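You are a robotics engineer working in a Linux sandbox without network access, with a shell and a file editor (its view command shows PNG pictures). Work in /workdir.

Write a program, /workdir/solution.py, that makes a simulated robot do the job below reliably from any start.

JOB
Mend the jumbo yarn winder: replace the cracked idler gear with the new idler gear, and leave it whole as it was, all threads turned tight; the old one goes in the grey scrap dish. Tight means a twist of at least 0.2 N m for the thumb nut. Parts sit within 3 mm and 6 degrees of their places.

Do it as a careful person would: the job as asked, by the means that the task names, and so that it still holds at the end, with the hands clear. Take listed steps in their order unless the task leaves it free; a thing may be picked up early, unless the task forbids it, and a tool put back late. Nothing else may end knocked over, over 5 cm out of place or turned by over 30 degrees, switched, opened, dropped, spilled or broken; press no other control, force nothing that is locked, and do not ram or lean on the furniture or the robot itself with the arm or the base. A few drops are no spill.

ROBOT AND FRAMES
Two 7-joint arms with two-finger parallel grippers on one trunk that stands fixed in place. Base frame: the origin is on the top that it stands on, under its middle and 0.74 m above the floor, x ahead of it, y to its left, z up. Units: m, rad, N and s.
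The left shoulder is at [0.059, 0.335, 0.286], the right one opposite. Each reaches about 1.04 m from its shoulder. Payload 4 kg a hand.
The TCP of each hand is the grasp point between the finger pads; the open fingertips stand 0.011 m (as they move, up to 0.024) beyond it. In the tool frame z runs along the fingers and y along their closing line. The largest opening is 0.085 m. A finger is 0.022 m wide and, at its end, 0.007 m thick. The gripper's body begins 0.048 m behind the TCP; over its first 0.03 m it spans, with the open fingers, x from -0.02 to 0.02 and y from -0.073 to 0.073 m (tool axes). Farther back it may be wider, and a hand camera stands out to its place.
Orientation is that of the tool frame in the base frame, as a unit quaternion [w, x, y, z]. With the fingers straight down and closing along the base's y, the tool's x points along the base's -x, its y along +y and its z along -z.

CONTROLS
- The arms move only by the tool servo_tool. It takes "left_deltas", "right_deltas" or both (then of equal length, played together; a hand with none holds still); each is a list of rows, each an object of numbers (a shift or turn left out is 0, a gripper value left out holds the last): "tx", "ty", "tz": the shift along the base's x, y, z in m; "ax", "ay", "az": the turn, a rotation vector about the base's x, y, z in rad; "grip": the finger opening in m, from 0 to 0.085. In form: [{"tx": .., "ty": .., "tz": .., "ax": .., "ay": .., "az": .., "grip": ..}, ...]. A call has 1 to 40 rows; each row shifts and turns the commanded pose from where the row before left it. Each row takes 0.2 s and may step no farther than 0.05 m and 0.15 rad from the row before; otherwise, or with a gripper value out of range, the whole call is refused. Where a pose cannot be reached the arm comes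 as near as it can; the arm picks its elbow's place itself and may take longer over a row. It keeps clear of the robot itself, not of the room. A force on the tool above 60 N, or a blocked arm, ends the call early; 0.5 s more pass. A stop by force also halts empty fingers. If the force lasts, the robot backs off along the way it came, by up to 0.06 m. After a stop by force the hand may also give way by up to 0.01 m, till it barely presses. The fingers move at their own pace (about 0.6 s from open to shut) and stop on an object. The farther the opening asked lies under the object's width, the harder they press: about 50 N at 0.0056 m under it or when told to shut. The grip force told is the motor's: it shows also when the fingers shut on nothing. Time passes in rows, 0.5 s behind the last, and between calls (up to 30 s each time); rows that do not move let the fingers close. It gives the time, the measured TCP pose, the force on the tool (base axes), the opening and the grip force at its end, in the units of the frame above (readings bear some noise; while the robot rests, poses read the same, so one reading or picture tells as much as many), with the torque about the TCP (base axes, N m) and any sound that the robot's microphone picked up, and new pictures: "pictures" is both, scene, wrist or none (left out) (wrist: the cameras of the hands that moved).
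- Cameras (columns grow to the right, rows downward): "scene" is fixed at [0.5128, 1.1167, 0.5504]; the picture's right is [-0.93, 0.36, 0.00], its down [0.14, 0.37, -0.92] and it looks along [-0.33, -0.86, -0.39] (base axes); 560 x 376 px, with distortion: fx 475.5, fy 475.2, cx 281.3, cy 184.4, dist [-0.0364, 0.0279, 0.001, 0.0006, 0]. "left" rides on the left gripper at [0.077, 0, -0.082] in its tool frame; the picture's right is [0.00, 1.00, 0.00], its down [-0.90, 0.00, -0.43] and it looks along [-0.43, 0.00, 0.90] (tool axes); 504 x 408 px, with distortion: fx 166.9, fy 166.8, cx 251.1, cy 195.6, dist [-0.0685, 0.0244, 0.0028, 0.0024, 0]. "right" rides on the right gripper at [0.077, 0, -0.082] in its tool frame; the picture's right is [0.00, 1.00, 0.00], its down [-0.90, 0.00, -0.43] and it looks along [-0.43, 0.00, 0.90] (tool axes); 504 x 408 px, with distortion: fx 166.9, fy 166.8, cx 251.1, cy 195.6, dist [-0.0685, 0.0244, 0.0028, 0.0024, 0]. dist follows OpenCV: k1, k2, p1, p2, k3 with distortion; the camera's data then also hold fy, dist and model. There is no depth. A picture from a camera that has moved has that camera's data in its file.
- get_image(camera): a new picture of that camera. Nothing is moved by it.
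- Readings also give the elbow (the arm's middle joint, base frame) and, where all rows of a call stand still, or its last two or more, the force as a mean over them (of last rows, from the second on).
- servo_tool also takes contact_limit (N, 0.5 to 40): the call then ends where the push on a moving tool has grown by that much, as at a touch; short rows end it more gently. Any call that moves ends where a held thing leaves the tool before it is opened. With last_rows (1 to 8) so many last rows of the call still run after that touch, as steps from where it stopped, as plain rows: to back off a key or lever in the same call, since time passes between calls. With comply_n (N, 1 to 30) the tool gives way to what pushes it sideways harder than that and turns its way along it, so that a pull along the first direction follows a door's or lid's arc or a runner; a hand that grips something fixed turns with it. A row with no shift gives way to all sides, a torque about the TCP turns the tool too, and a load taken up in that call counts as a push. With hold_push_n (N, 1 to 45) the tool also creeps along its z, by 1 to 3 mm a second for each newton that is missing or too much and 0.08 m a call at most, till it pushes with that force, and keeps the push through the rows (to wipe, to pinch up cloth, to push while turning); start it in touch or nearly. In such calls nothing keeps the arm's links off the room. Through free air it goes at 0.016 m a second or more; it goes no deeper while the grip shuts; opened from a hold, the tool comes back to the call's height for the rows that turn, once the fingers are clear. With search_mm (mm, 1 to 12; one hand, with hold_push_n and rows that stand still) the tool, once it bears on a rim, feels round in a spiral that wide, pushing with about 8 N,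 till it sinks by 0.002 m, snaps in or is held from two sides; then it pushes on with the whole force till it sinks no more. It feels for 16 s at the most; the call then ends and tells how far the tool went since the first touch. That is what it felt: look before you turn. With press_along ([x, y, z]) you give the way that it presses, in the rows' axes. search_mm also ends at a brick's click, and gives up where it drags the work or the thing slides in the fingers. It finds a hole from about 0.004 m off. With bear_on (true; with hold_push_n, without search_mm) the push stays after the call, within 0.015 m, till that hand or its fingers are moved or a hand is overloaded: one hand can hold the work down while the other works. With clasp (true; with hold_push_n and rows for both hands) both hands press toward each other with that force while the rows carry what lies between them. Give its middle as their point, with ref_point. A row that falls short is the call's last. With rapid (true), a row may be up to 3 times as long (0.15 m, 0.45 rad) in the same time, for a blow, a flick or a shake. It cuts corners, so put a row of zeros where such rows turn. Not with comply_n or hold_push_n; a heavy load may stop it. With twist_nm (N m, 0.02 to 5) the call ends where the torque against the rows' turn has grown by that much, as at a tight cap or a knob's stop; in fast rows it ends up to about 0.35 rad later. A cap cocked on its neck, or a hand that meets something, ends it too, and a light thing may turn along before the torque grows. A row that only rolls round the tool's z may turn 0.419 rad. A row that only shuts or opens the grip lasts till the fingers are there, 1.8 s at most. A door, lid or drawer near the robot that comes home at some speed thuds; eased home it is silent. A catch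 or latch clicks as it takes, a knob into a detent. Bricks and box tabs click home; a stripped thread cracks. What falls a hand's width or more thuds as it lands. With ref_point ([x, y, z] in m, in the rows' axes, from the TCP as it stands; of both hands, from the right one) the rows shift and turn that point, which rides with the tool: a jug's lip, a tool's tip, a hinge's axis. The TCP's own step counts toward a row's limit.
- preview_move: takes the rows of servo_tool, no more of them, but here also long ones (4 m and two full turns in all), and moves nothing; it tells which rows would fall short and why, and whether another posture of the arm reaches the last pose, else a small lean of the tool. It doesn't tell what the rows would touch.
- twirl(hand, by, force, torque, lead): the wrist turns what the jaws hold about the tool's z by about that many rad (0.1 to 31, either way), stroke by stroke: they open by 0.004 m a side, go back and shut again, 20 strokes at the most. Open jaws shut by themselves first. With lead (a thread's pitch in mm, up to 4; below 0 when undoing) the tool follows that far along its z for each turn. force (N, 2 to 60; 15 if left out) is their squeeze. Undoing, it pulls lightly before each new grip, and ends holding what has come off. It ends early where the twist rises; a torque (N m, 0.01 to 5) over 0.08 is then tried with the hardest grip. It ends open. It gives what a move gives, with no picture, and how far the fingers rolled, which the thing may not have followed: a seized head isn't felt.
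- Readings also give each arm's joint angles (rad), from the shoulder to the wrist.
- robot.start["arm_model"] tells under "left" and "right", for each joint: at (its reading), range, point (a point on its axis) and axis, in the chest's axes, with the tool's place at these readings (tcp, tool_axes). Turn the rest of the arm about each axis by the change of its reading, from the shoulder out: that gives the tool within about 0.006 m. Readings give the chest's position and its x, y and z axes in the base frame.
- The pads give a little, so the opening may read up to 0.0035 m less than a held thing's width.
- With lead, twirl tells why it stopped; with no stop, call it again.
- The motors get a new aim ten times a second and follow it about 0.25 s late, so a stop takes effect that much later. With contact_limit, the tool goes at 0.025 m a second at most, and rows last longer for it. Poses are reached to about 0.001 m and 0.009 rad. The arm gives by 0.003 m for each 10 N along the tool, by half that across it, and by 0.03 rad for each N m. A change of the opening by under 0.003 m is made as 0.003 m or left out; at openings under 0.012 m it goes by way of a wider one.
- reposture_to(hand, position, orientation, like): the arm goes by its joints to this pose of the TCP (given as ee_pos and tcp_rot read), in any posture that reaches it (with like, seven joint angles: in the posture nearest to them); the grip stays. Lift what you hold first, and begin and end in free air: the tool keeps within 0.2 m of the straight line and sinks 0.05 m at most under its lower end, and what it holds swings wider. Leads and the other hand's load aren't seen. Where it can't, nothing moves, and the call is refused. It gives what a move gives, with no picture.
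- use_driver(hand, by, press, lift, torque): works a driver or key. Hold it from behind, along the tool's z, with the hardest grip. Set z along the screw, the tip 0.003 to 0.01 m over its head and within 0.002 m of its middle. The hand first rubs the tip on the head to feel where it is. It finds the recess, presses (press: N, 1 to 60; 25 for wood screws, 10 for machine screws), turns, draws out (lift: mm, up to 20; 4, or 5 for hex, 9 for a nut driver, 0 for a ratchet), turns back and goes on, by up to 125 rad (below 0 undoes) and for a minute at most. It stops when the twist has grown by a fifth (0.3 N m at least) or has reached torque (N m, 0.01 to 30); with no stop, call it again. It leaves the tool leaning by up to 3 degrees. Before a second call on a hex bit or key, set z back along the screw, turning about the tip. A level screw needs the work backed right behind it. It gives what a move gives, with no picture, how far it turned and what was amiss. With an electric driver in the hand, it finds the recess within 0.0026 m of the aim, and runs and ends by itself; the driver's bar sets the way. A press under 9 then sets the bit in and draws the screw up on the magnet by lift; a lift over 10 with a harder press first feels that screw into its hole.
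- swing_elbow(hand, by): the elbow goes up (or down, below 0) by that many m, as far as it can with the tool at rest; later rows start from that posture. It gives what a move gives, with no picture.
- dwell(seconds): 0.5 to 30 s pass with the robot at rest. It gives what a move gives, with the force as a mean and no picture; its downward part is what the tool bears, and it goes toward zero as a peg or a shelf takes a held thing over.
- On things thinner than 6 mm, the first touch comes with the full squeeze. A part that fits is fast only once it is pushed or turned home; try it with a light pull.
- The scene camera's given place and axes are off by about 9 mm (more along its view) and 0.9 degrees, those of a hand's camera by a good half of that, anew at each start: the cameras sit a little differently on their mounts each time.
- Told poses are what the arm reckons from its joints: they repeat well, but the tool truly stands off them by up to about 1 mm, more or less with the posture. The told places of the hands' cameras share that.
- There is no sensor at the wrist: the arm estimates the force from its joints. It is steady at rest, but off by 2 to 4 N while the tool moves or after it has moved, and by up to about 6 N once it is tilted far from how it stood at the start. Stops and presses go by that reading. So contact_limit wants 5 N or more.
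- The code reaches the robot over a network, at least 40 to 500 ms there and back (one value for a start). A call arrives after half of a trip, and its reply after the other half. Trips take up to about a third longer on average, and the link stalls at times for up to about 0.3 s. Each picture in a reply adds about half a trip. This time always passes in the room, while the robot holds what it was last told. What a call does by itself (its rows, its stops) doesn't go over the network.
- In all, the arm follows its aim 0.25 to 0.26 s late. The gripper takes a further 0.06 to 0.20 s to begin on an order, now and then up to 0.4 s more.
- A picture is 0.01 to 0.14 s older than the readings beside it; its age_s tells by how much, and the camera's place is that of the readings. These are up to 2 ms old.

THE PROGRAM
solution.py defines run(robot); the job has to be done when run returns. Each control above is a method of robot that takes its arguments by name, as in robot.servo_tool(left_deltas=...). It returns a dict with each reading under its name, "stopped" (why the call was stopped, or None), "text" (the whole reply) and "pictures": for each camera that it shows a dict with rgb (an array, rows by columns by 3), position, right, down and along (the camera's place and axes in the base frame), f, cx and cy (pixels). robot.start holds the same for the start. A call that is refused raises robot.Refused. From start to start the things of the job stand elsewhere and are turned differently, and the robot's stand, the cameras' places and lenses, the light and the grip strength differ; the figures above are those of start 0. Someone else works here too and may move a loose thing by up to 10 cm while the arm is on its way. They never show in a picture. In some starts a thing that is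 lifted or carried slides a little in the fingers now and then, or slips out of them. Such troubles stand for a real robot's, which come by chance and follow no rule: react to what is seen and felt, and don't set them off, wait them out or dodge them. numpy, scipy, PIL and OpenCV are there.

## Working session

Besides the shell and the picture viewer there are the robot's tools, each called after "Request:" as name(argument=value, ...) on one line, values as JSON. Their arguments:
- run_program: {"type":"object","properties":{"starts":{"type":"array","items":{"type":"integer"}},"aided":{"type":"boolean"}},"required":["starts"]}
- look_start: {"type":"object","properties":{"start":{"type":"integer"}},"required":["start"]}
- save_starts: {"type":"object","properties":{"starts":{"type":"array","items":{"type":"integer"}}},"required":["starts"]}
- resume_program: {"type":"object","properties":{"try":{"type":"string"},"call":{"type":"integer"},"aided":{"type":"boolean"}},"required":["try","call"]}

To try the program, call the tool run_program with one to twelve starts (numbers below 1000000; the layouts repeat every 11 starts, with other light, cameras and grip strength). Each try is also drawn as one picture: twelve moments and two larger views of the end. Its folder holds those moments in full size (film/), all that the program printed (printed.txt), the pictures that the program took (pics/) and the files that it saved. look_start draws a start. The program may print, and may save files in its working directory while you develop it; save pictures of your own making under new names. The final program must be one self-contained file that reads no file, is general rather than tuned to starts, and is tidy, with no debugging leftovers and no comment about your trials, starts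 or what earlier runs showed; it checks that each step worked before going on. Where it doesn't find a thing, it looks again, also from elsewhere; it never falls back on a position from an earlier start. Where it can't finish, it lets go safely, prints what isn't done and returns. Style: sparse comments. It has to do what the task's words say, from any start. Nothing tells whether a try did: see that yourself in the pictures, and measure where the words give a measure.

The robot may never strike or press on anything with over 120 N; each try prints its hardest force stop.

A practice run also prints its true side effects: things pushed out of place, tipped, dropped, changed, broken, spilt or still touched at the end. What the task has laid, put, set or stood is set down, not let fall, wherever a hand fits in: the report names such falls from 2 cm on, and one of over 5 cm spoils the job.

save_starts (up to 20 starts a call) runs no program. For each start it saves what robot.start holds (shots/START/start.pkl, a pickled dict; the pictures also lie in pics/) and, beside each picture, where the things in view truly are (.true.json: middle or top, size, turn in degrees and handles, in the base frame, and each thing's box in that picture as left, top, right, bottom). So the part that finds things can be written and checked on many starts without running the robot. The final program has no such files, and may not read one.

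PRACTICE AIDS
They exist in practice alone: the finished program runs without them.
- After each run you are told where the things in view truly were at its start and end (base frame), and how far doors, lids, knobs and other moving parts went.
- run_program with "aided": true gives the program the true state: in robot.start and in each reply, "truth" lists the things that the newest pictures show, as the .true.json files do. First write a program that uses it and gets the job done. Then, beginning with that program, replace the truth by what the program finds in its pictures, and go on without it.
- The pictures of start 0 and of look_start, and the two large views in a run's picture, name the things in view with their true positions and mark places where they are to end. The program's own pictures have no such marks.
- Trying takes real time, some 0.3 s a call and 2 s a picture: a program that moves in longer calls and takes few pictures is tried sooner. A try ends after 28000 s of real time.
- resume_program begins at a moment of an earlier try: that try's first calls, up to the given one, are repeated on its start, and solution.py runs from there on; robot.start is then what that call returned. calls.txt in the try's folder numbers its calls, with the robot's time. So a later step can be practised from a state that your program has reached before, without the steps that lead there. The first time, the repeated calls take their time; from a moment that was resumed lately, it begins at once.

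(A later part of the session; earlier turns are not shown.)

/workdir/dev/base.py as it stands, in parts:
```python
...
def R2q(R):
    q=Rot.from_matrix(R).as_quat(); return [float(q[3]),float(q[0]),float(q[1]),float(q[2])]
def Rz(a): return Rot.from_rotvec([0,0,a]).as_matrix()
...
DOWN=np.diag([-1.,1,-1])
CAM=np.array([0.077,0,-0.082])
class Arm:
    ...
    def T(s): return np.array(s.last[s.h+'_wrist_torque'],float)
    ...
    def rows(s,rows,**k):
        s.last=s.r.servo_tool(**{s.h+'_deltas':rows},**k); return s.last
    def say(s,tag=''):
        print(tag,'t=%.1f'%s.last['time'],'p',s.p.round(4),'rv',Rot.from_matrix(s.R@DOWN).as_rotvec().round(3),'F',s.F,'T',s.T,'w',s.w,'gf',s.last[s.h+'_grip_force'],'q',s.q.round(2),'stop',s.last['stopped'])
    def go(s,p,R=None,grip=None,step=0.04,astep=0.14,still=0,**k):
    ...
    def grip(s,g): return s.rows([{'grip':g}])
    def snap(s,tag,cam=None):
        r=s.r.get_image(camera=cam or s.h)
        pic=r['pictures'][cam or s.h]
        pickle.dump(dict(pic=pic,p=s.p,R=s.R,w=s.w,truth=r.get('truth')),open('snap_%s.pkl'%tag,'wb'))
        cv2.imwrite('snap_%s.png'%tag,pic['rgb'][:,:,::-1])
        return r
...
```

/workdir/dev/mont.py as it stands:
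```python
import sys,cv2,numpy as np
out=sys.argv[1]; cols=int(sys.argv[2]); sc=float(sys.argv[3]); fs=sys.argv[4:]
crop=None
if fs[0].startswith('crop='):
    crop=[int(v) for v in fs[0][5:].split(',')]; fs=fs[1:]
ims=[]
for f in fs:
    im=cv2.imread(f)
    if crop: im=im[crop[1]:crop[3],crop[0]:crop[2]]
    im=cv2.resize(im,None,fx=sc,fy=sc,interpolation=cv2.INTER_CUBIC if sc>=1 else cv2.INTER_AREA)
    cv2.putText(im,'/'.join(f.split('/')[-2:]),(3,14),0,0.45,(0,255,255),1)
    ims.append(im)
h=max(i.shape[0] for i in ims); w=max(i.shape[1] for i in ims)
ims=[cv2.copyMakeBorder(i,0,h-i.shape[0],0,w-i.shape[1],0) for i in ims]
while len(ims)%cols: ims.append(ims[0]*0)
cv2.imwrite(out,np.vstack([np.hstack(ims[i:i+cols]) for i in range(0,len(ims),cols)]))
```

View /tmp/m.png

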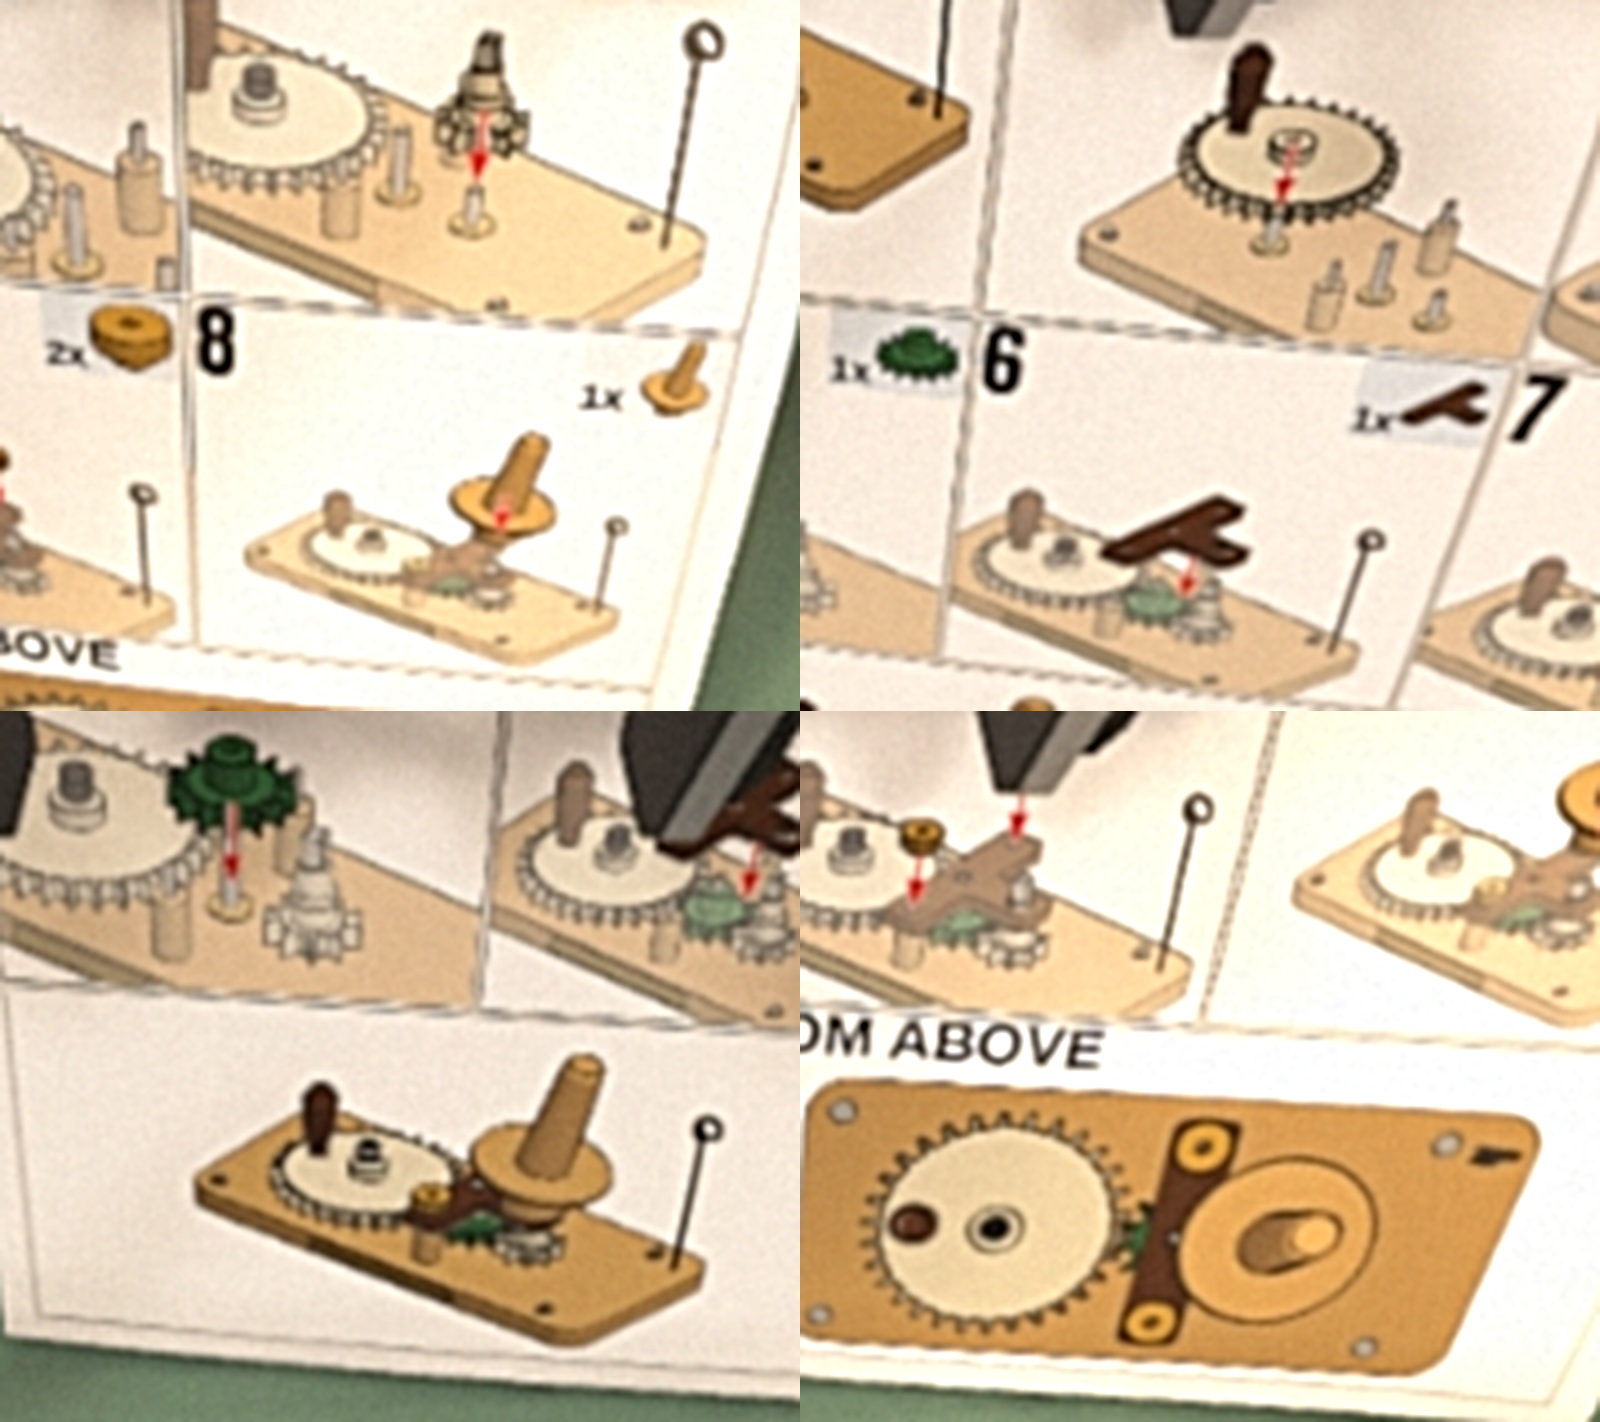

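```bash
cd /workdir; cat >> dev/base.py <<'EOF'

def side_pose(target,dist,az,elev):
    # camera above the fingers, looking along azimuth az, elev rad below level; picture is upright
    al=np.array([np.cos(az)*np.cos(elev),np.sin(az)*np.cos(elev),-np.sin(elev)])
    rt=np.array([np.sin(az),-np.cos(az),0.]); dn=np.cross(al,rt)
    C=np.stack([rt,dn,al],1)
    Ct=np.array([[0,1,0],[-0.9036,0,-0.428],[-0.428,0,0.9036]]).T
    R=C@Ct.T
    u,_,vt=np.linalg.svd(R); R=u@vt
    return np.array(target)-dist*al-R@CAM,R
def repost(a,p,R,like=None):
    k={} if like is None else dict(like=[float(v) for v in like])
    try:
        a.last=a.r.reposture_to(hand=a.h,position=[float(v) for v in p],orientation=R2q(R),**k)
        return True
    except a.r.Refused as e:
        print('refused',e); return False
EOF
cat dev/base.py > solution.py; cat >> solution.py <<'EOF'

def run(robot):
    a=Arm(robot,'right'); l=Arm(robot,'left')
    l.go([0.45,0.5,0.40])
    a.last=l.last
    # right hand from the crank side
    p,R=side_pose([0.47,0.2,0.09],0.2,np.pi/2,0.6)
    print(p,R)
    repost(a,p+[0,-0.05,0.15],R); a.say()
    a.go(p,R); a.say(); a.snap('r0')
    p,R=side_pose([0.47,0.2,0.09],0.17,np.pi/2,0.45)
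    a.go(p,R); a.say(); a.snap('r1')
    a.go(p+[0,-0.15,0.15],R)
    l.last=a.last
    for i,(az,el,d) in enumerate([(0,0.9,0.19),(0,0.5,0.19),(-0.6,0.5,0.19)]):
        p,R=side_pose([0.47,0.21,0.08],d,az,el)
        print(p)
        if i==0: repost(l,p+[-0.02,0.0,0.2],R); l.say()
        l.go(p,R); l.say(); l.snap('l%d'%i)
EOF
```

```text
(no output)
```

Request:
run_program(starts=[5], aided=true)

```text
start 5: the program ran to its end; ended at 23 s after 14 calls; force stops 0; side effects: none; picture: runs/004_start5/film.png
truly, at the start (base frame, m): crank wheel middle [0.47, 0.1, 0.054], turned 90.0 degrees; spindle gear middle [0.47, 0.233, 0.05], turned 108.0 degrees; idler gear middle [0.422, -0.06, 0.014], turned 81.0 degrees; gear bridge middle [0.47, 0.211, 0.055], turned 90.0 degrees; winding head middle [0.47, 0.234, 0.125], turned 108.0 degrees; axle cap middle [0.47, 0.1, 0.051], turned 90.0 degrees; thumb nut middle [0.52, 0.187, 0.068], turned 90.0 degrees; thumb nut middle [0.42, 0.187, 0.068], turned 90.0 degrees; cracked idler gear middle [0.468, 0.187, 0.035], turned 90.0 degrees; grey scrap dish top [0.47, -0.19, 0.003], turned 90.0 degrees; winder leaflet middle [0.199, -0.017, 0.133], turned 102.0 degrees; grey scrap dish middle [0.47, -0.19, 0.011], turned 90.0 degrees
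truly, at the end (base frame, m): crank wheel middle [0.47, 0.1, 0.054], turned 89.0 degrees; idler gear middle [0.422, -0.06, 0.014], turned 81.0 degrees; gear bridge middle [0.47, 0.211, 0.055], turned 90.0 degrees; winding head middle [0.47, 0.234, 0.125], turned 108.0 degrees; axle cap middle [0.47, 0.1, 0.051], turned 90.0 degrees; thumb nut middle [0.52, 0.187, 0.068], turned 90.0 degrees; thumb nut middle [0.42, 0.187, 0.068], turned 90.0 degrees; cracked idler gear middle [0.468, 0.187, 0.035], turned 90.0 degrees; grey scrap dish top [0.47, -0.19, 0.003], turned 90.0 degrees; grey scrap dish middle [0.47, -0.19, 0.011], turned 90.0 degrees; winder leaflet middle [0.199, -0.017, 0.133], turned 102.0 degrees
[0.47       0.10382762 0.11400991] [[ 0.00000000e+00  1.00000000e+00 -5.18446747e-17]
 [ 1.56992655e-01  1.03258896e-17  9.87599770e-01]
 [ 9.87599770e-01 -2.20667903e-16 -1.56992655e-01]]
 t=7.3 p [0.4704 0.0534 0.2638] rv [ 1.094  1.094 -1.28 ] F [ 2.  -2.4 -0.9] T [0.11 0.01 0.19] w 0.0852 gf 0.0 q [-0.45  1.07 -1.04  1.94 -1.28  0.56  2.62] stop None
 t=9.6 p [0.4696 0.1041 0.1146] rv [ 1.091  1.089 -1.276] F [ 2.1 -1.6 -0.4] T [0.11 0.19 0.14] w 0.0852 gf 0.0 q [-0.31  1.47 -0.99  1.84 -1.38  0.43  3.04] stop None
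 t=11.2 p [0.4729 0.1245 0.0963] rv [ 1.193  1.186 -1.22 ] F [  1.9 -12.4  16.8] T [-1.28  0.07  0.22] w 0.0852 gf 0.1 q [-0.31  1.68 -1.05  1.74 -1.24  0.46  3.05] stop None
[0.39143453 0.21       0.12352516]
refused it found no way there; nothing moved
 t=14.4 p [0.4508 0.4989 0.4004] rv [ 0.002  0.    -0.002] F [ 0.9 -0.3  0.8] T [0.08 0.06 0.12] w 0.0852 gf 0.1 q [-1.12  0.56 -1.36  1.22  0.56  1.76  3.06] stop None
 t=20.1 p [0.4098 0.2972 0.2093] rv [ 1.148  0.005 -1.854] F [ 1.3 -2.5 -2. ] T [ 0.14 -0.19  0.44] w 0.0852 gf 0.0 q [-0.01  0.92 -1.5   2.53  1.39  1.97  2.78] stop None
[0.38068692 0.21       0.08949449]
 t=21.4 p [0.4098 0.2954 0.2082] rv [ 1.151  0.005 -1.852] F [ 1.  -0.9 -0.9] T [-0.08 -0.14  0.27] w 0.0852 gf 0.1 q [ 0.    0.94 -1.5   2.53  1.39  1.99  2.76] stop None
[0.39628673 0.26042996 0.08949449]
 t=22.8 p [0.4104 0.2949 0.2083] rv [ 1.162  0.01  -1.862] F [ 2.1 -0.1 -1.6] T [-0.13 -0.09  0.28] w 0.0852 gf 0.1 q [ 0.01  0.94 -1.49  2.53  1.39  1.99  2.77] stop None
```

```bash
cd /workdir; python3 dev/mont.py /tmp/m.png 2 2.2 crop=70,30,434,300 runs/004_start5/snap_r*.png runs/004_start5/snap_l0.png runs/004_start5/snap_l2.png
```

```text
(no output)
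```

View /tmp/m.png

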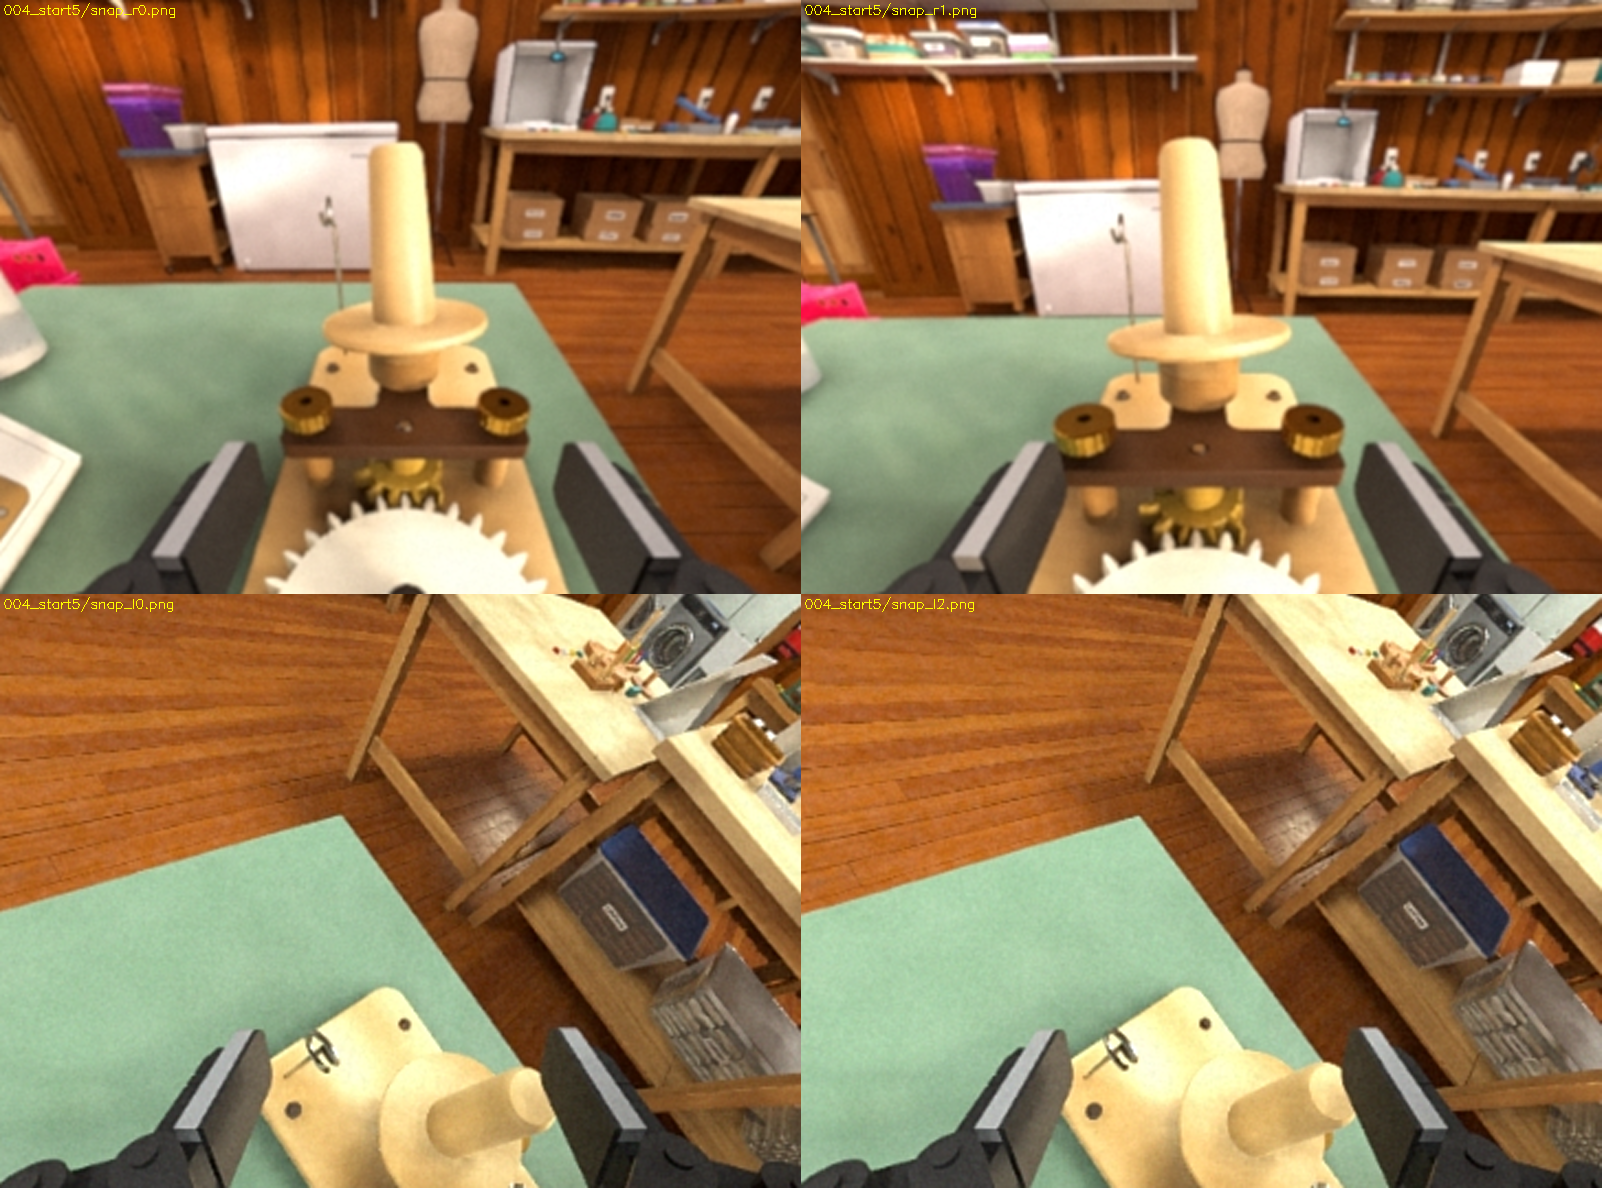

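View /workdir/runs/004_start5/film.png

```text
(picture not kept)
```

```bash
cd /workdir; cat > dev/kin.py <<'EOF'
import numpy as np
from scipy.spatial.transform import Rotation as Rot
def rot(ax,a):
    x,y,z=ax; K=np.array([[0,-z,y],[z,0,-x],[-y,x,0]]); return np.eye(3)+np.sin(a)*K+(1-np.cos(a))*K@K
class Kin:
    def __init__(s,start,hand):
        m=start['arm_model'][hand]
        C=np.array(start['chest axes']).T; c=np.array(start['chest position'])
        s.at=np.array(m['at']); s.lim=np.array(m['range'])
        s.pt=np.array(m['point'])@C.T+c; ax=np.array(m['axis'])@C.T; s.ax=ax/np.linalg.norm(ax,axis=1)[:,None]
        s.tcp=C@np.array(m['tcp'])+c; s.R0=C@np.array(m['tool_axes']).T
    def fk(s,q):
        R=np.eye(3); t=np.zeros(3); P=[];A=[]
        for i in range(7):
            P.append(R@s.pt[i]+t); A.append(R@s.ax[i])
            Ri=rot(s.ax[i],q[i]-s.at[i]); t=t+R@(s.pt[i]-Ri@s.pt[i]); R=R@Ri
        return R@s.tcp+t,R@s.R0,np.array(P),np.array(A)
    def ik(s,p,R,q,margin=0.02,it=60):
        q=np.array(q,float)
        lo,hi=s.lim[:,0]+margin,s.lim[:,1]-margin
        for _ in range(it):
            x,Q,P,A=s.fk(q)
            e=np.r_[p-x,0.3*Rot.from_matrix(R@Q.T).as_rotvec()]
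            if np.linalg.norm(e)<1e-4: break
            J=np.vstack([np.cross(A,x-P).T,0.3*A.T])
            free=np.ones(7,bool)
            for _ in range(3):
                Jf=J*free
                dq=Jf.T@np.linalg.solve(Jf@Jf.T+1e-4*np.eye(6),e)
                bad=((q<=lo)&(dq<0))|((q>=hi)&(dq>0))
                if not bad.any(): break
                free&=~bad
            q=np.clip(q+dq*min(1,0.4/np.abs(dq).max()),lo,hi)
        return q,np.linalg.norm(e)
EOF
python3 -c "
import sys,pickle; sys.path.insert(0,'dev')
from kin import *; from base import *
d=pickle.load(open('shots/0/start.pkl','rb'))
k=Kin(d,'left')
print(k.fk(k.at)[:2])
for z in (0.015,0.04,0.068,0.15,0.25,0.35):
    ok=[]
    for r in np.arange(0.05,0.85,0.01):
        p=np.array([0.06,0.33,z])+r*np.array([0.6,0.8,0])
        q,e=k.ik(p,Rz(-1.0)@DOWN,[-0.9,0,0,2,0,1,-2])
        if e<2e-4: ok.append(r)
    print(z,round(min(ok),2),round(max(ok),2))
for p in [(0.17,0.537,0.068),(0.17,0.537,0.1),(0.22,0.537,0.04),(0.165,0.298,0.02),(0.22,0.16,0.02),(0.202,0.264,0.02)]:
    q,e=k.ik(np.array(p),Rz(-1.0)@DOWN,[-0.5,0,0,2,0,1,-2],margin=0); print(p,q.round(2),e)
"
```

```text
(array([0.35541648, 0.45904228, 0.3827    ]), array([[-1.00000004e+00, -3.00000000e-04, -5.00040000e-04],
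       [-3.00000000e-04,  1.00000004e+00,  9.98000000e-05],
       [ 5.00000000e-04,  1.00000000e-04, -1.00000000e+00]]))
0.015 0.25 0.73
0.04 0.24 0.73
0.068 0.23 0.72
0.15 0.17 0.71
0.25 0.05 0.68
0.35 0.05 0.63
(0.17, 0.537, 0.068) [-0.93  0.36  0.19  2.51 -0.24  0.29 -0.8 ] 7.980359659715751e-07
(0.17, 0.537, 0.1) [-0.86  0.24  0.27  2.47 -0.15  0.44 -0.88] 3.2809642603343725e-07
(0.22, 0.537, 0.04) [-0.86  0.49  0.08  2.45 -0.18  0.21 -1.04] 4.066967121585389e-07
(0.165, 0.298, 0.02) [-0.08  0.55 -0.44  2.53  0.6   0.36 -3.05] 0.08781958937533242
(0.22, 0.16, 0.02) [ 0.8   0.55 -0.01  2.53  0.1   0.07 -3.05] 0.003749717145623
(0.202, 0.264, 0.02) [ 0.24  0.54 -0.23  2.53  0.47  0.24 -3.05] 0.05588378040751027
```

```bash
cd /workdir; cat > dev/geo.py <<'EOF'
import numpy as np, cv2, pickle
from scipy.spatial.transform import Rotation as Rot
class Cam:
    def __init__(s,pic,corr=np.zeros(6)):
        s.pic=pic; s.rgb=pic['rgb']
        C=np.stack([pic['right'],pic['down'],pic['along']],1); u,_,vt=np.linalg.svd(C); C=u@vt
        s.c=np.array(pic['position'])+C@corr[:3]; s.C=C@Rot.from_rotvec(corr[3:6]).as_matrix()
        s.K=np.array([[pic['f'],0,pic['cx']],[0,pic['fy'],pic['cy']],[0,0,1]]); s.d=np.array(pic['dist'])
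    def proj(s,X):
        P=(np.asarray(X,float)-s.c)@s.C
        x=P[...,0]/P[...,2]; y=P[...,1]/P[...,2]; r=x*x+y*y; k1,k2,p1,p2,k3=s.d
        g=1+r*(k1+r*(k2+r*k3))
        return np.stack([s.K[0,0]*(x*g+2*p1*x*y+p2*(r+2*x*x))+s.K[0,2],s.K[1,1]*(y*g+p1*(r+2*y*y)+2*p2*x*y)+s.K[1,2]],-1)
    def ray(s,uv):
        n=cv2.undistortPointsIter(np.array(uv,float).reshape(-1,1,2),s.K,s.d,None,None,(3,30,1e-9)).reshape(-1,2)
        return np.c_[n,np.ones(len(n))]@s.C.T
    def plane(s,uv,z):
        r=s.ray(uv); return s.c+r*((z-s.c[2])/r[:,2])[:,None]
def tri(cams,uvs):
    A=np.zeros((3,3));b=np.zeros(3)
    for c,uv in zip(cams,uvs):
        r=c.ray(uv)[0]; r/=np.linalg.norm(r); M=np.eye(3)-np.outer(r,r); A+=M; b+=M@c.c
    return np.linalg.solve(A,b)
def load(f): return pickle.load(open(f,'rb'))
EOF
python3 -c "
import sys; sys.path.insert(0,'dev')
from geo import *
for s in range(11):
    d=load(f'shots/{s}/start.pkl')
    for c in ('left','right','scene'):
        p=d['pictures'][c]; print(s,c,p['f'],p['fy'],p['cx'],p['cy'],p['dist'],p['rgb'].shape)
names=['a','b','c0','c1','c2','c3']
cams=[Cam(load(f'runs/002_start0/snap_{n}.pkl')['pic']) for n in names]
def uv(L): return [((x-800*(i%2))/2+50-.25,(y-520*(i//2))/2-.25) for i,(x,y) in enumerate(L)]
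for nm,L in dict(top=[(582,249),(1498,318),(563,739),(1188,671),(233,1276),(1010,1432)],cap=[(348,249),(1132,283),(362,883),(1201,899),(438,1406),(1262,1369)],
  s1=[(270,186),(1031,198),(273,887),(1148,951),(438,1476),(1324,1419)],s3=[(553,187),(1399,201),(476,657),(1129,657),None,None],s4=[(534,306),None,None,(1276,657),(335,1174),(1044,1288)]).items():
    idx=[i for i,l in enumerate(L) if l]; U=uv([l or (0,0) for l in L])
    X=tri([cams[i] for i in idx],[U[i] for i in idx]); print(nm,X.round(4),[ (cams[i].proj(X)-U[i]).round(1) for i in idx])
"
```

```text
0 left 166.9 166.8 251.1 195.6 [-0.0685  0.0244  0.0028  0.0024  0.    ] (408, 504, 3)
0 right 166.9 166.8 251.1 195.6 [-0.0685  0.0244  0.0028  0.0024  0.    ] (408, 504, 3)
0 scene 475.5 475.2 281.3 184.4 [-0.0364  0.0279  0.001   0.0006  0.    ] (376, 560, 3)
1 left 166.9 166.8 251.1 195.6 [-0.0685  0.0244  0.0028  0.0024  0.    ] (408, 504, 3)
1 right 166.9 166.8 251.1 195.6 [-0.0685  0.0244  0.0028  0.0024  0.    ] (408, 504, 3)
1 scene 482.7 482.4 281.3 184.4 [-0.0364  0.0279  0.001   0.0006  0.    ] (376, 560, 3)
2 left 166.9 166.8 251.1 195.6 [-0.0685  0.0244  0.0028  0.0024  0.    ] (408, 504, 3)
2 right 166.9 166.8 251.1 195.6 [-0.0685  0.0244  0.0028  0.0024  0.    ] (408, 504, 3)
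2 scene 458.0 457.6 281.3 184.4 [-0.0364  0.0279  0.001   0.0006  0.    ] (376, 560, 3)
3 left 166.9 166.8 251.1 195.6 [-0.0685  0.0244  0.0028  0.0024  0.    ] (408, 504, 3)
3 right 166.9 166.8 251.1 195.6 [-0.0685  0.0244  0.0028  0.0024  0.    ] (408, 504, 3)
3 scene 381.5 381.2 281.3 184.4 [-0.0364  0.0279  0.001   0.0006  0.    ] (376, 560, 3)
4 left 166.9 166.8 251.1 195.6 [-0.0685  0.0244  0.0028  0.0024  0.    ] (408, 504, 3)
4 right 166.9 166.8 251.1 195.6 [-0.0685  0.0244  0.0028  0.0024  0.    ] (408, 504, 3)
4 scene 472.6 472.3 281.3 184.4 [-0.0364  0.0279  0.001   0.0006  0.    ] (376, 560, 3)
5 left 166.9 166.8 251.1 195.6 [-0.0685  0.0244  0.0028  0.0024  0.    ] (408, 504, 3)
5 right 166.9 166.8 251.1 195.6 [-0.0685  0.0244  0.0028  0.0024  0.    ] (408, 504, 3)
5 scene 384.5 384.2 281.3 184.4 [-0.0364  0.0279  0.001   0.0006  0.    ] (376, 560, 3)
6 left 166.9 166.8 251.1 195.6 [-0.0685  0.0244  0.0028  0.0024  0.    ] (408, 504, 3)
6 right 166.9 166.8 251.1 195.6 [-0.0685  0.0244  0.0028  0.0024  0.    ] (408, 504, 3)
6 scene 488.7 488.4 281.3 184.4 [-0.0364  0.0279  0.001   0.0006  0.    ] (376, 560, 3)
7 left 166.9 166.8 251.1 195.6 [-0.0685  0.0244  0.0028  0.0024  0.    ] (408, 504, 3)
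7 right 166.9 166.8 251.1 195.6 [-0.0685  0.0244  0.0028  0.0024  0.    ] (408, 504, 3)
7 scene 488.7 488.4 281.3 184.4 [-0.0364  0.0279  0.001   0.0006  0.    ] (376, 560, 3)
8 left 166.9 166.8 251.1 195.6 [-0.0685  0.0244  0.0028  0.0024  0.    ] (408, 504, 3)
8 right 166.9 166.8 251.1 195.6 [-0.0685  0.0244  0.0028  0.0024  0.    ] (408, 504, 3)
8 scene 488.7 488.4 281.3 184.4 [-0.0364  0.0279  0.001   0.0006  0.    ] (376, 560, 3)
9 left 166.9 166.8 251.1 195.6 [-0.0685  0.0244  0.0028  0.0024  0.    ] (408, 504, 3)
9 right 166.9 166.8 251.1 195.6 [-0.0685  0.0244  0.0028  0.0024  0.    ] (408, 504, 3)
9 scene 453.5 453.2 281.3 184.4 [-0.0364  0.0279  0.001   0.0006  0.    ] (376, 560, 3)
10 left 166.9 166.8 251.1 195.6 [-0.0685  0.0244  0.0028  0.0024  0.    ] (408, 504, 3)
10 right 166.9 166.8 251.1 195.6 [-0.0685  0.0244  0.0028  0.0024  0.    ] (408, 504, 3)
10 scene 376.7 376.4 281.3 184.4 [-0.0364  0.0279  0.001   0.0006  0.    ] (376, 560, 3)
top [0.2124 0.6095 0.1676] [array([0.4, 3.2]), array([-6.1,  1.8]), array([-2.3, -0.2]), array([-2.7, -0.7]), array([-1.8,  0.3]), array([-1.7,  0.9])]
cap [0.2174 0.4452 0.0254] [array([-0.3,  1.6]), array([-0.2,  0.4]), array([-0.6, -0.2]), array([-0.8, -0.4]), array([-0.4, -0.1]), array([-0.2,  0.3])]
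s1 [ 0.1544  0.3619 -0.0092] [array([-0.5,  0.9]), array([0.7, 1.1]), array([-0.5, -0.5]), array([-0.3, -0.3]), array([-0.1, -0.1]), array([0.2, 0.6])]
s3 [ 0.157   0.6529 -0.001 ] [array([0.7, 0.9]), array([-0.8,  0.7]), array([-0.8, -0.3]), array([-0.8,  0.2])]
s4 [ 0.281   0.6562 -0.0134] [array([0.3, 1.3]), array([-1. , -0.4]), array([-0.5,  0.5]), array([1., 0.])]
```

```bash
cd /workdir; cat > /tmp/ba.py <<'EOF'
import sys; sys.path.insert(0,'dev')
from geo import *
from scipy.optimize import least_squares
names=['a','b','c0','c1','c2','c3']
pics=[load(f'runs/002_start0/snap_{n}.pkl')['pic'] for n in names]
def uv(L): return [None if l is None else ((l[0]-800*(i%2))/2+50-.25,(l[1]-520*(i//2))/2-.25) for i,l in enumerate(L)]
D=dict(top=[(582,249),(1498,318),(563,739),(1188,671),(233,1276),(1010,1432)],cap=[(348,249),(1132,283),(362,883),(1201,899),(438,1406),(1262,1369)],
  s1=[(270,186),(1031,198),(273,887),(1148,951),(438,1476),(1324,1419)],s2=[(285,305),(1056,347),(358,954),(1252,952),(525,1412),(1349,1302)],s3=[(553,187),(1399,201),(476,657),(1129,657),None,None],s4=[(534,306),None,None,(1276,657),(335,1174),(1044,1288)],
  n1=[(449,185),(1267,201),(386,771),(1134,805),(324,1380),(1158,1429)],n2=[(441,308),(1255,362),(477,862),(1267,806),(420,1291),(1156,1306)],
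  gfoot=[(577,197),(1427,215),(505,641),(1138,622),None,None],gtop=[(668,170),None,None,None,(112,1245),(960,1465)],knob=[(300,250),(1065,289),(330,922),(1200,947),(468,1442),(1313,1378)],gear=[(191,190),(930,206),(234,936),(1154,998),(483,1514),(1398,1423)])
D={k:uv(v) for k,v in D.items()}
ks=list(D)
cams=[Cam(p) for p in pics]
X0=[tri([c for c,u in zip(cams,D[k]) if u],[u for u in D[k] if u]) for k in ks]
def res(x):
    cams=[Cam(p,x[:6]) for p in pics]; X=x[6:].reshape(-1,3); r=[]
    for k,P in zip(ks,X):
        for c,u in zip(cams,D[k]):
            if u: r+=list((c.proj(P)-u)*(0.3 if k in('top','gtop','knob') else 1))
    r+=[(X[ks.index('n1')][2]-0.076)*3000,(X[ks.index('n2')][2]-0.076)*3000,(X[ks.index('gear')][2]-0.028)*3000]
    return np.r_[r,x[:3]/0.005*.3,x[3:6]/0.01*.3]
s=least_squares(res,np.r_[np.zeros(6),np.ravel(X0)],loss='soft_l1',f_scale=0.5)
print(s.x[:6].round(4),np.sqrt(np.mean(s.fun**2)))
for k,P in zip(ks,s.x[6:].reshape(-1,3)): print(k,P.round(4))
EOF
python3 /tmp/ba.py
```

```text
[-0.0021  0.0054 -0.0053 -0.0055  0.0067 -0.0017] 0.4474751340408538
top [0.2127 0.6043 0.1828]
cap [0.2186 0.4487 0.0521]
s1 [0.1602 0.3712 0.0211]
s2 [0.2767 0.3706 0.0206]
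s3 [0.1611 0.6447 0.0226]
s4 [0.2773 0.6453 0.0207]
n1 [0.1678 0.5371 0.076 ]
n2 [0.2697 0.5369 0.076 ]
gfoot [0.1697 0.6667 0.0257]
gtop [0.1647 0.6699 0.1432]
knob [0.2188 0.4085 0.0719]
gear [0.1637 0.297  0.028 ]
```

```bash
cd /workdir; cat >> dev/base.py <<'EOF'

def tr(a,*names):
    for t in a.last.get('truth',[]):
        if t['name'] in names and 'centre' in t: print('    T',t['name'],t['centre'],t['size'],t['yaw'],t['tilt'],t['foot_top_z'])
def tx(a):
    L=[l for l in a.last['text'].split('\n') if not l.startswith(('left_','right_','chest','time'))]
    print('    TX',' | '.join(L))
def snapt(a,tag,*names,cam=None):
    r=a.snap(tag,cam)
    for t in r.get('truth',[]):
        if t['name'] in names and 'centre' in t: print('    T',t['name'],t['centre'],t['size'],t['yaw'],t['tilt'],t['foot_top_z'])
EOF
cat dev/base.py > solution.py; cat >> solution.py <<'EOF'

def run(robot):
    a=Arm(robot,'left'); b=Arm(robot,'right')
    S=np.array([0.47,0.2325,0]); th=np.radians(108); u=np.array([np.cos(th),np.sin(th),0])
    p,R=side_pose([0.47,0.2,0.2],0.3,np.pi/2,0.3)
    repost(b,p+[0,0,0.05],R); b.say(); b.go(p,R); b.say()
    a.last=b.last
    R=Rz(th)@DOWN
    g=S+0.0155*u
    a.go(g+[0,0,0.25],R); a.say(); a.snap('h0')
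    a.go(g+[0,0,0.15],R,grip=0.06); a.say(); a.snap('h1')
    a.grip(0.0); a.say('gripped'); tx(a); snapt(a,'h2','winding head')
    for i in range(8):
        a.rows([{'tz':0.003},{},{}]); a.say('up'); tx(a)
    snapt(a,'h3','winding head','spindle gear')
    b.last=a.last; b.snap('r0')
    a.go(a.p+[0,0,0.08]); a.say(); snapt(a,'h4','winding head','spindle gear')
    b.last=a.last; b.snap('r1')
    a.go(a.p+[0,-0.1,0.12]); a.say(); snapt(a,'h5','winding head','spindle gear')
    b.last=a.last; b.snap('r2')
    a.go(a.p+[0,-0.06,0.0]); a.say()
    b.last=a.last; b.snap('r3')
EOF
```

```text
(no output)
```

Request:
run_program(starts=[5], aided=true)

```text
start 5: the program ran to its end; ended at 29 s after 26 calls; force stops 0; side effects: jw head is still touched; picture: runs/005_start5/film.png
truly, at the start (base frame, m): crank wheel middle [0.47, 0.1, 0.054], turned 90.0 degrees; spindle gear middle [0.47, 0.233, 0.05], turned 108.0 degrees; idler gear middle [0.422, -0.06, 0.014], turned 81.0 degrees; gear bridge middle [0.47, 0.211, 0.055], turned 90.0 degrees; winding head middle [0.47, 0.234, 0.125], turned 108.0 degrees; axle cap middle [0.47, 0.1, 0.051], turned 90.0 degrees; thumb nut middle [0.52, 0.187, 0.068], turned 90.0 degrees; thumb nut middle [0.42, 0.187, 0.068], turned 90.0 degrees; cracked idler gear middle [0.468, 0.187, 0.035], turned 90.0 degrees; grey scrap dish top [0.47, -0.19, 0.003], turned 90.0 degrees; winder leaflet middle [0.199, -0.017, 0.133], turned 102.0 degrees; grey scrap dish middle [0.47, -0.19, 0.011], turned 90.0 degrees
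truly, at the end (base frame, m): crank wheel middle [0.47, 0.1, 0.054], turned 90.0 degrees; spindle gear middle [0.47, 0.233, 0.05], turned 108.0 degrees; idler gear middle [0.422, -0.06, 0.014], turned 81.0 degrees; gear bridge middle [0.47, 0.211, 0.055], turned 90.0 degrees; winding head middle [0.47, 0.074, 0.349], turned 108.0 degrees; axle cap middle [0.47, 0.1, 0.051], turned 90.0 degrees; thumb nut middle [0.52, 0.187, 0.068], turned 90.0 degrees; thumb nut middle [0.42, 0.187, 0.068], turned 90.0 degrees; cracked idler gear middle [0.468, 0.187, 0.035], turned 90.0 degrees; grey scrap dish top [0.47, -0.19, 0.003], turned 90.0 degrees; grey scrap dish middle [0.47, -0.19, 0.011], turned 90.0 degrees; winder leaflet middle [0.199, -0.017, 0.133], turned 102.0 degrees
s z of: [3.142, -5.236]
up t=15.6 p [0.4651 0.2474 0.1589] rv [0.002 0.    1.885] F [ 1.8 -0.6 -2.4] T [ 0.1   0.19 -0.07] w 0.0325 gf 51.2 q [-0.26  0.51 -0.65  1.83  0.38  0.93  0.69] stop None
    TX left joints allow a turn about the tool's z of: [3.142, -5.236]
up t=16.9 p [0.4648 0.2476 0.162 ] rv [0.002 0.    1.885] F [ 0.7 -1.7 -1.8] T [ 0.22  0.06 -0.08] w 0.0325 gf 50.5 q [-0.26  0.51 -0.65  1.82  0.38  0.94  0.7 ] stop None
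    TX left joints allow a turn about the tool's z of: [3.142, -5.236]
up t=18.3 p [0.4649 0.2474 0.1648] rv [0.002 0.    1.885] F [ 0.6 -1.8 -2.2] T [ 0.27  0.05 -0.11] w 0.0325 gf 50.8 q [-0.26  0.5  -0.65  1.82  0.37  0.95  0.7 ] stop None
    TX left joints allow a turn about the tool's z of: [3.142, -5.236]
up t=19.6 p [0.4651 0.2482 0.1679] rv [0.002 0.    1.885] F [ 1.6 -0.7 -3.2] T [ 0.05  0.28 -0.08] w 0.0325 gf 50.7 q [-0.26  0.5  -0.66  1.81  0.37  0.96  0.7 ] stop None
    TX left joints allow a turn about the tool's z of: [3.142, -5.236]
up t=21.0 p [0.4656 0.2475 0.1711] rv [0.002 0.    1.885] F [-0.1 -1.9 -3.8] T [ 0.23  0.01 -0.05] w 0.0325 gf 50.7 q [-0.26  0.49 -0.66  1.81  0.36  0.97  0.71] stop None
    TX left joints allow a turn about the tool's z of: [3.142, -5.236]
up t=22.3 p [0.4654 0.2474 0.1737] rv [0.002 0.    1.885] F [-0.1 -1.8 -3.4] T [ 0.26  0.02 -0.04] w 0.0325 gf 49.8 q [-0.26  0.49 -0.66  1.8   0.36  0.97  0.71] stop None
    TX left joints allow a turn about the tool's z of: [3.142, -5.236]
    T spindle gear [0.47, 0.233, 0.05] [0.047, 0.045, 0.058] 108.0 0 [0.021, 0.079]
    T winding head [0.47, 0.234, 0.148] [0.092, 0.094, 0.123] 108.0 0 [0.086, 0.21]
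 t=24.3 p [0.4642 0.2479 0.2547] rv [0.002 0.    1.885] F [ 1.4 -1.4 -1. ] T [ 0.2   0.28 -0.03] w 0.0325 gf 50.8 q [-0.31  0.39 -0.71  1.66  0.26  1.2   0.8 ] stop None
    T spindle gear [0.47, 0.233, 0.05] [0.047, 0.045, 0.058] 108.0 0 [0.021, 0.079]
    T winding head [0.469, 0.234, 0.229] [0.092, 0.094, 0.123] 108.0 0 [0.167, 0.291]
 t=26.6 p [0.465  0.1472 0.3749] rv [ 0.002 -0.002  1.885] F [-0.1 -1.2 -2.1] T [0.18 0.06 0.17] w 0.0325 gf 50.8 q [-0.03  0.4  -0.72  1.24  0.26  1.6   0.61] stop None
    T spindle gear [0.47, 0.233, 0.05] [0.047, 0.045, 0.058] 108.0 0 [0.021, 0.079]
    T winding head [0.469, 0.133, 0.349] [0.092, 0.094, 0.123] 108.0 1 [0.286, 0.411]
 t=28.8 p [0.4652 0.0873 0.3742] rv [ 0.005 -0.005  1.882] F [ 0.7 -1.2 -3.9] T [0.07 0.16 0.14] w 0.0325 gf 51.0 q [ 0.13  0.48 -0.74  1.14  0.32  1.64  0.47] stop None
```

```bash
cd /workdir; head -16 runs/005_start5/printed.txt | cut -c1-220; python3 dev/mont.py /tmp/m.png 3 1.6 crop=90,0,414,330 runs/005_start5/snap_{h0,h2,h3,h4,h5,r0,r1,r2,r3}.png
```

```text
refused it found no way there; nothing moved
 t=0.0 p [ 0.3602 -0.1086  0.4217] rv [ 0.     0.    -0.002] F [0.1 0.3 0.1] T [-0.04  0.   -0.03] w 0.0852 gf 0.1 q [ 0.55  0.15 -0.1   1.33  0.02  1.66  2.49] stop None
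 t=4.1 p [0.4708 0.0048 0.2232] rv [ 1.318  1.313 -1.139] F [ 1.6 -1.6 -1.8] T [ 0.11 -0.16  0.2 ] w 0.0852 gf 0.0 q [-0.08  1.08 -0.21  1.93 -1.59  1.53  3.01] stop None
 t=7.7 p [0.4648 0.2462 0.2495] rv [-0.005  0.005  1.889] F [ 1.8 -0.3 -1.3] T [0.08 0.36 0.19] w 0.0852 gf 0.0 q [-0.3   0.39 -0.7   1.67  0.26  1.18  0.8 ] stop None
 t=9.4 p [0.4652 0.247  0.1497] rv [0.007 0.    1.885] F [ 0.8 -1.3 -1.4] T [0.07 0.1  0.04] w 0.0604 gf 0.0 q [-0.25  0.53 -0.64  1.84  0.39  0.91  0.68] stop None
gripped t=11.1 p [0.4651 0.2474 0.1499] rv [0.002 0.    1.885] F [ 0.3 -1.3 -0.5] T [0.05 0.07 0.  ] w 0.0325 gf 50.6 q [-0.25  0.53 -0.64  1.84  0.39  0.91  0.68] stop None
    TX left joints allow a turn about the tool's z of: [3.142, -5.236]
    T winding head [0.47, 0.234, 0.125] [0.092, 0.094, 0.123] 108.0 0 [0.063, 0.187]
up t=12.9 p [0.4649 0.2475 0.1527] rv [0.002 0.    1.885] F [ 0.5 -1.7 -2.8] T [ 0.2   0.05 -0.08] w 0.0325 gf 51.2 q [-0.25  0.52 -0.64  1.83  0.39  0.92  0.69] stop None
    TX left joints allow a turn about the tool's z of: [3.142, -5.236]
up t=14.2 p [0.4648 0.2474 0.1564] rv [0.002 0.    1.885] F [ 0.7 -1.5 -3.6] T [ 0.2   0.06 -0.1 ] w 0.0325 gf 50.4 q [-0.25  0.52 -0.65  1.83  0.38  0.93  0.69] stop None
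    TX left joints allow a turn about the tool's z of: [3.142, -5.236]
up t=15.6 p [0.4651 0.2474 0.1589] rv [0.002 0.    1.885] F [ 1.8 -0.6 -2.4] T [ 0.1   0.19 -0.07] w 0.0325 gf 51.2 q [-0.26  0.51 -0.65  1.83  0.38  0.93  0.69] stop None
    TX left joints allow a turn about the tool's z of: [3.142, -5.236]
up t=16.9 p [0.4648 0.2476 0.162 ] rv [0.002 0.    1.885] F [ 0.7 -1.7 -1.8] T [ 0.22  0.06 -0.08] w 0.0325 gf 50.5 q [-0.26  0.51 -0.65  1.82  0.38  0.94  0.7 ] stop None
    TX left joints allow a turn about the tool's z of: [3.142, -5.236]
```

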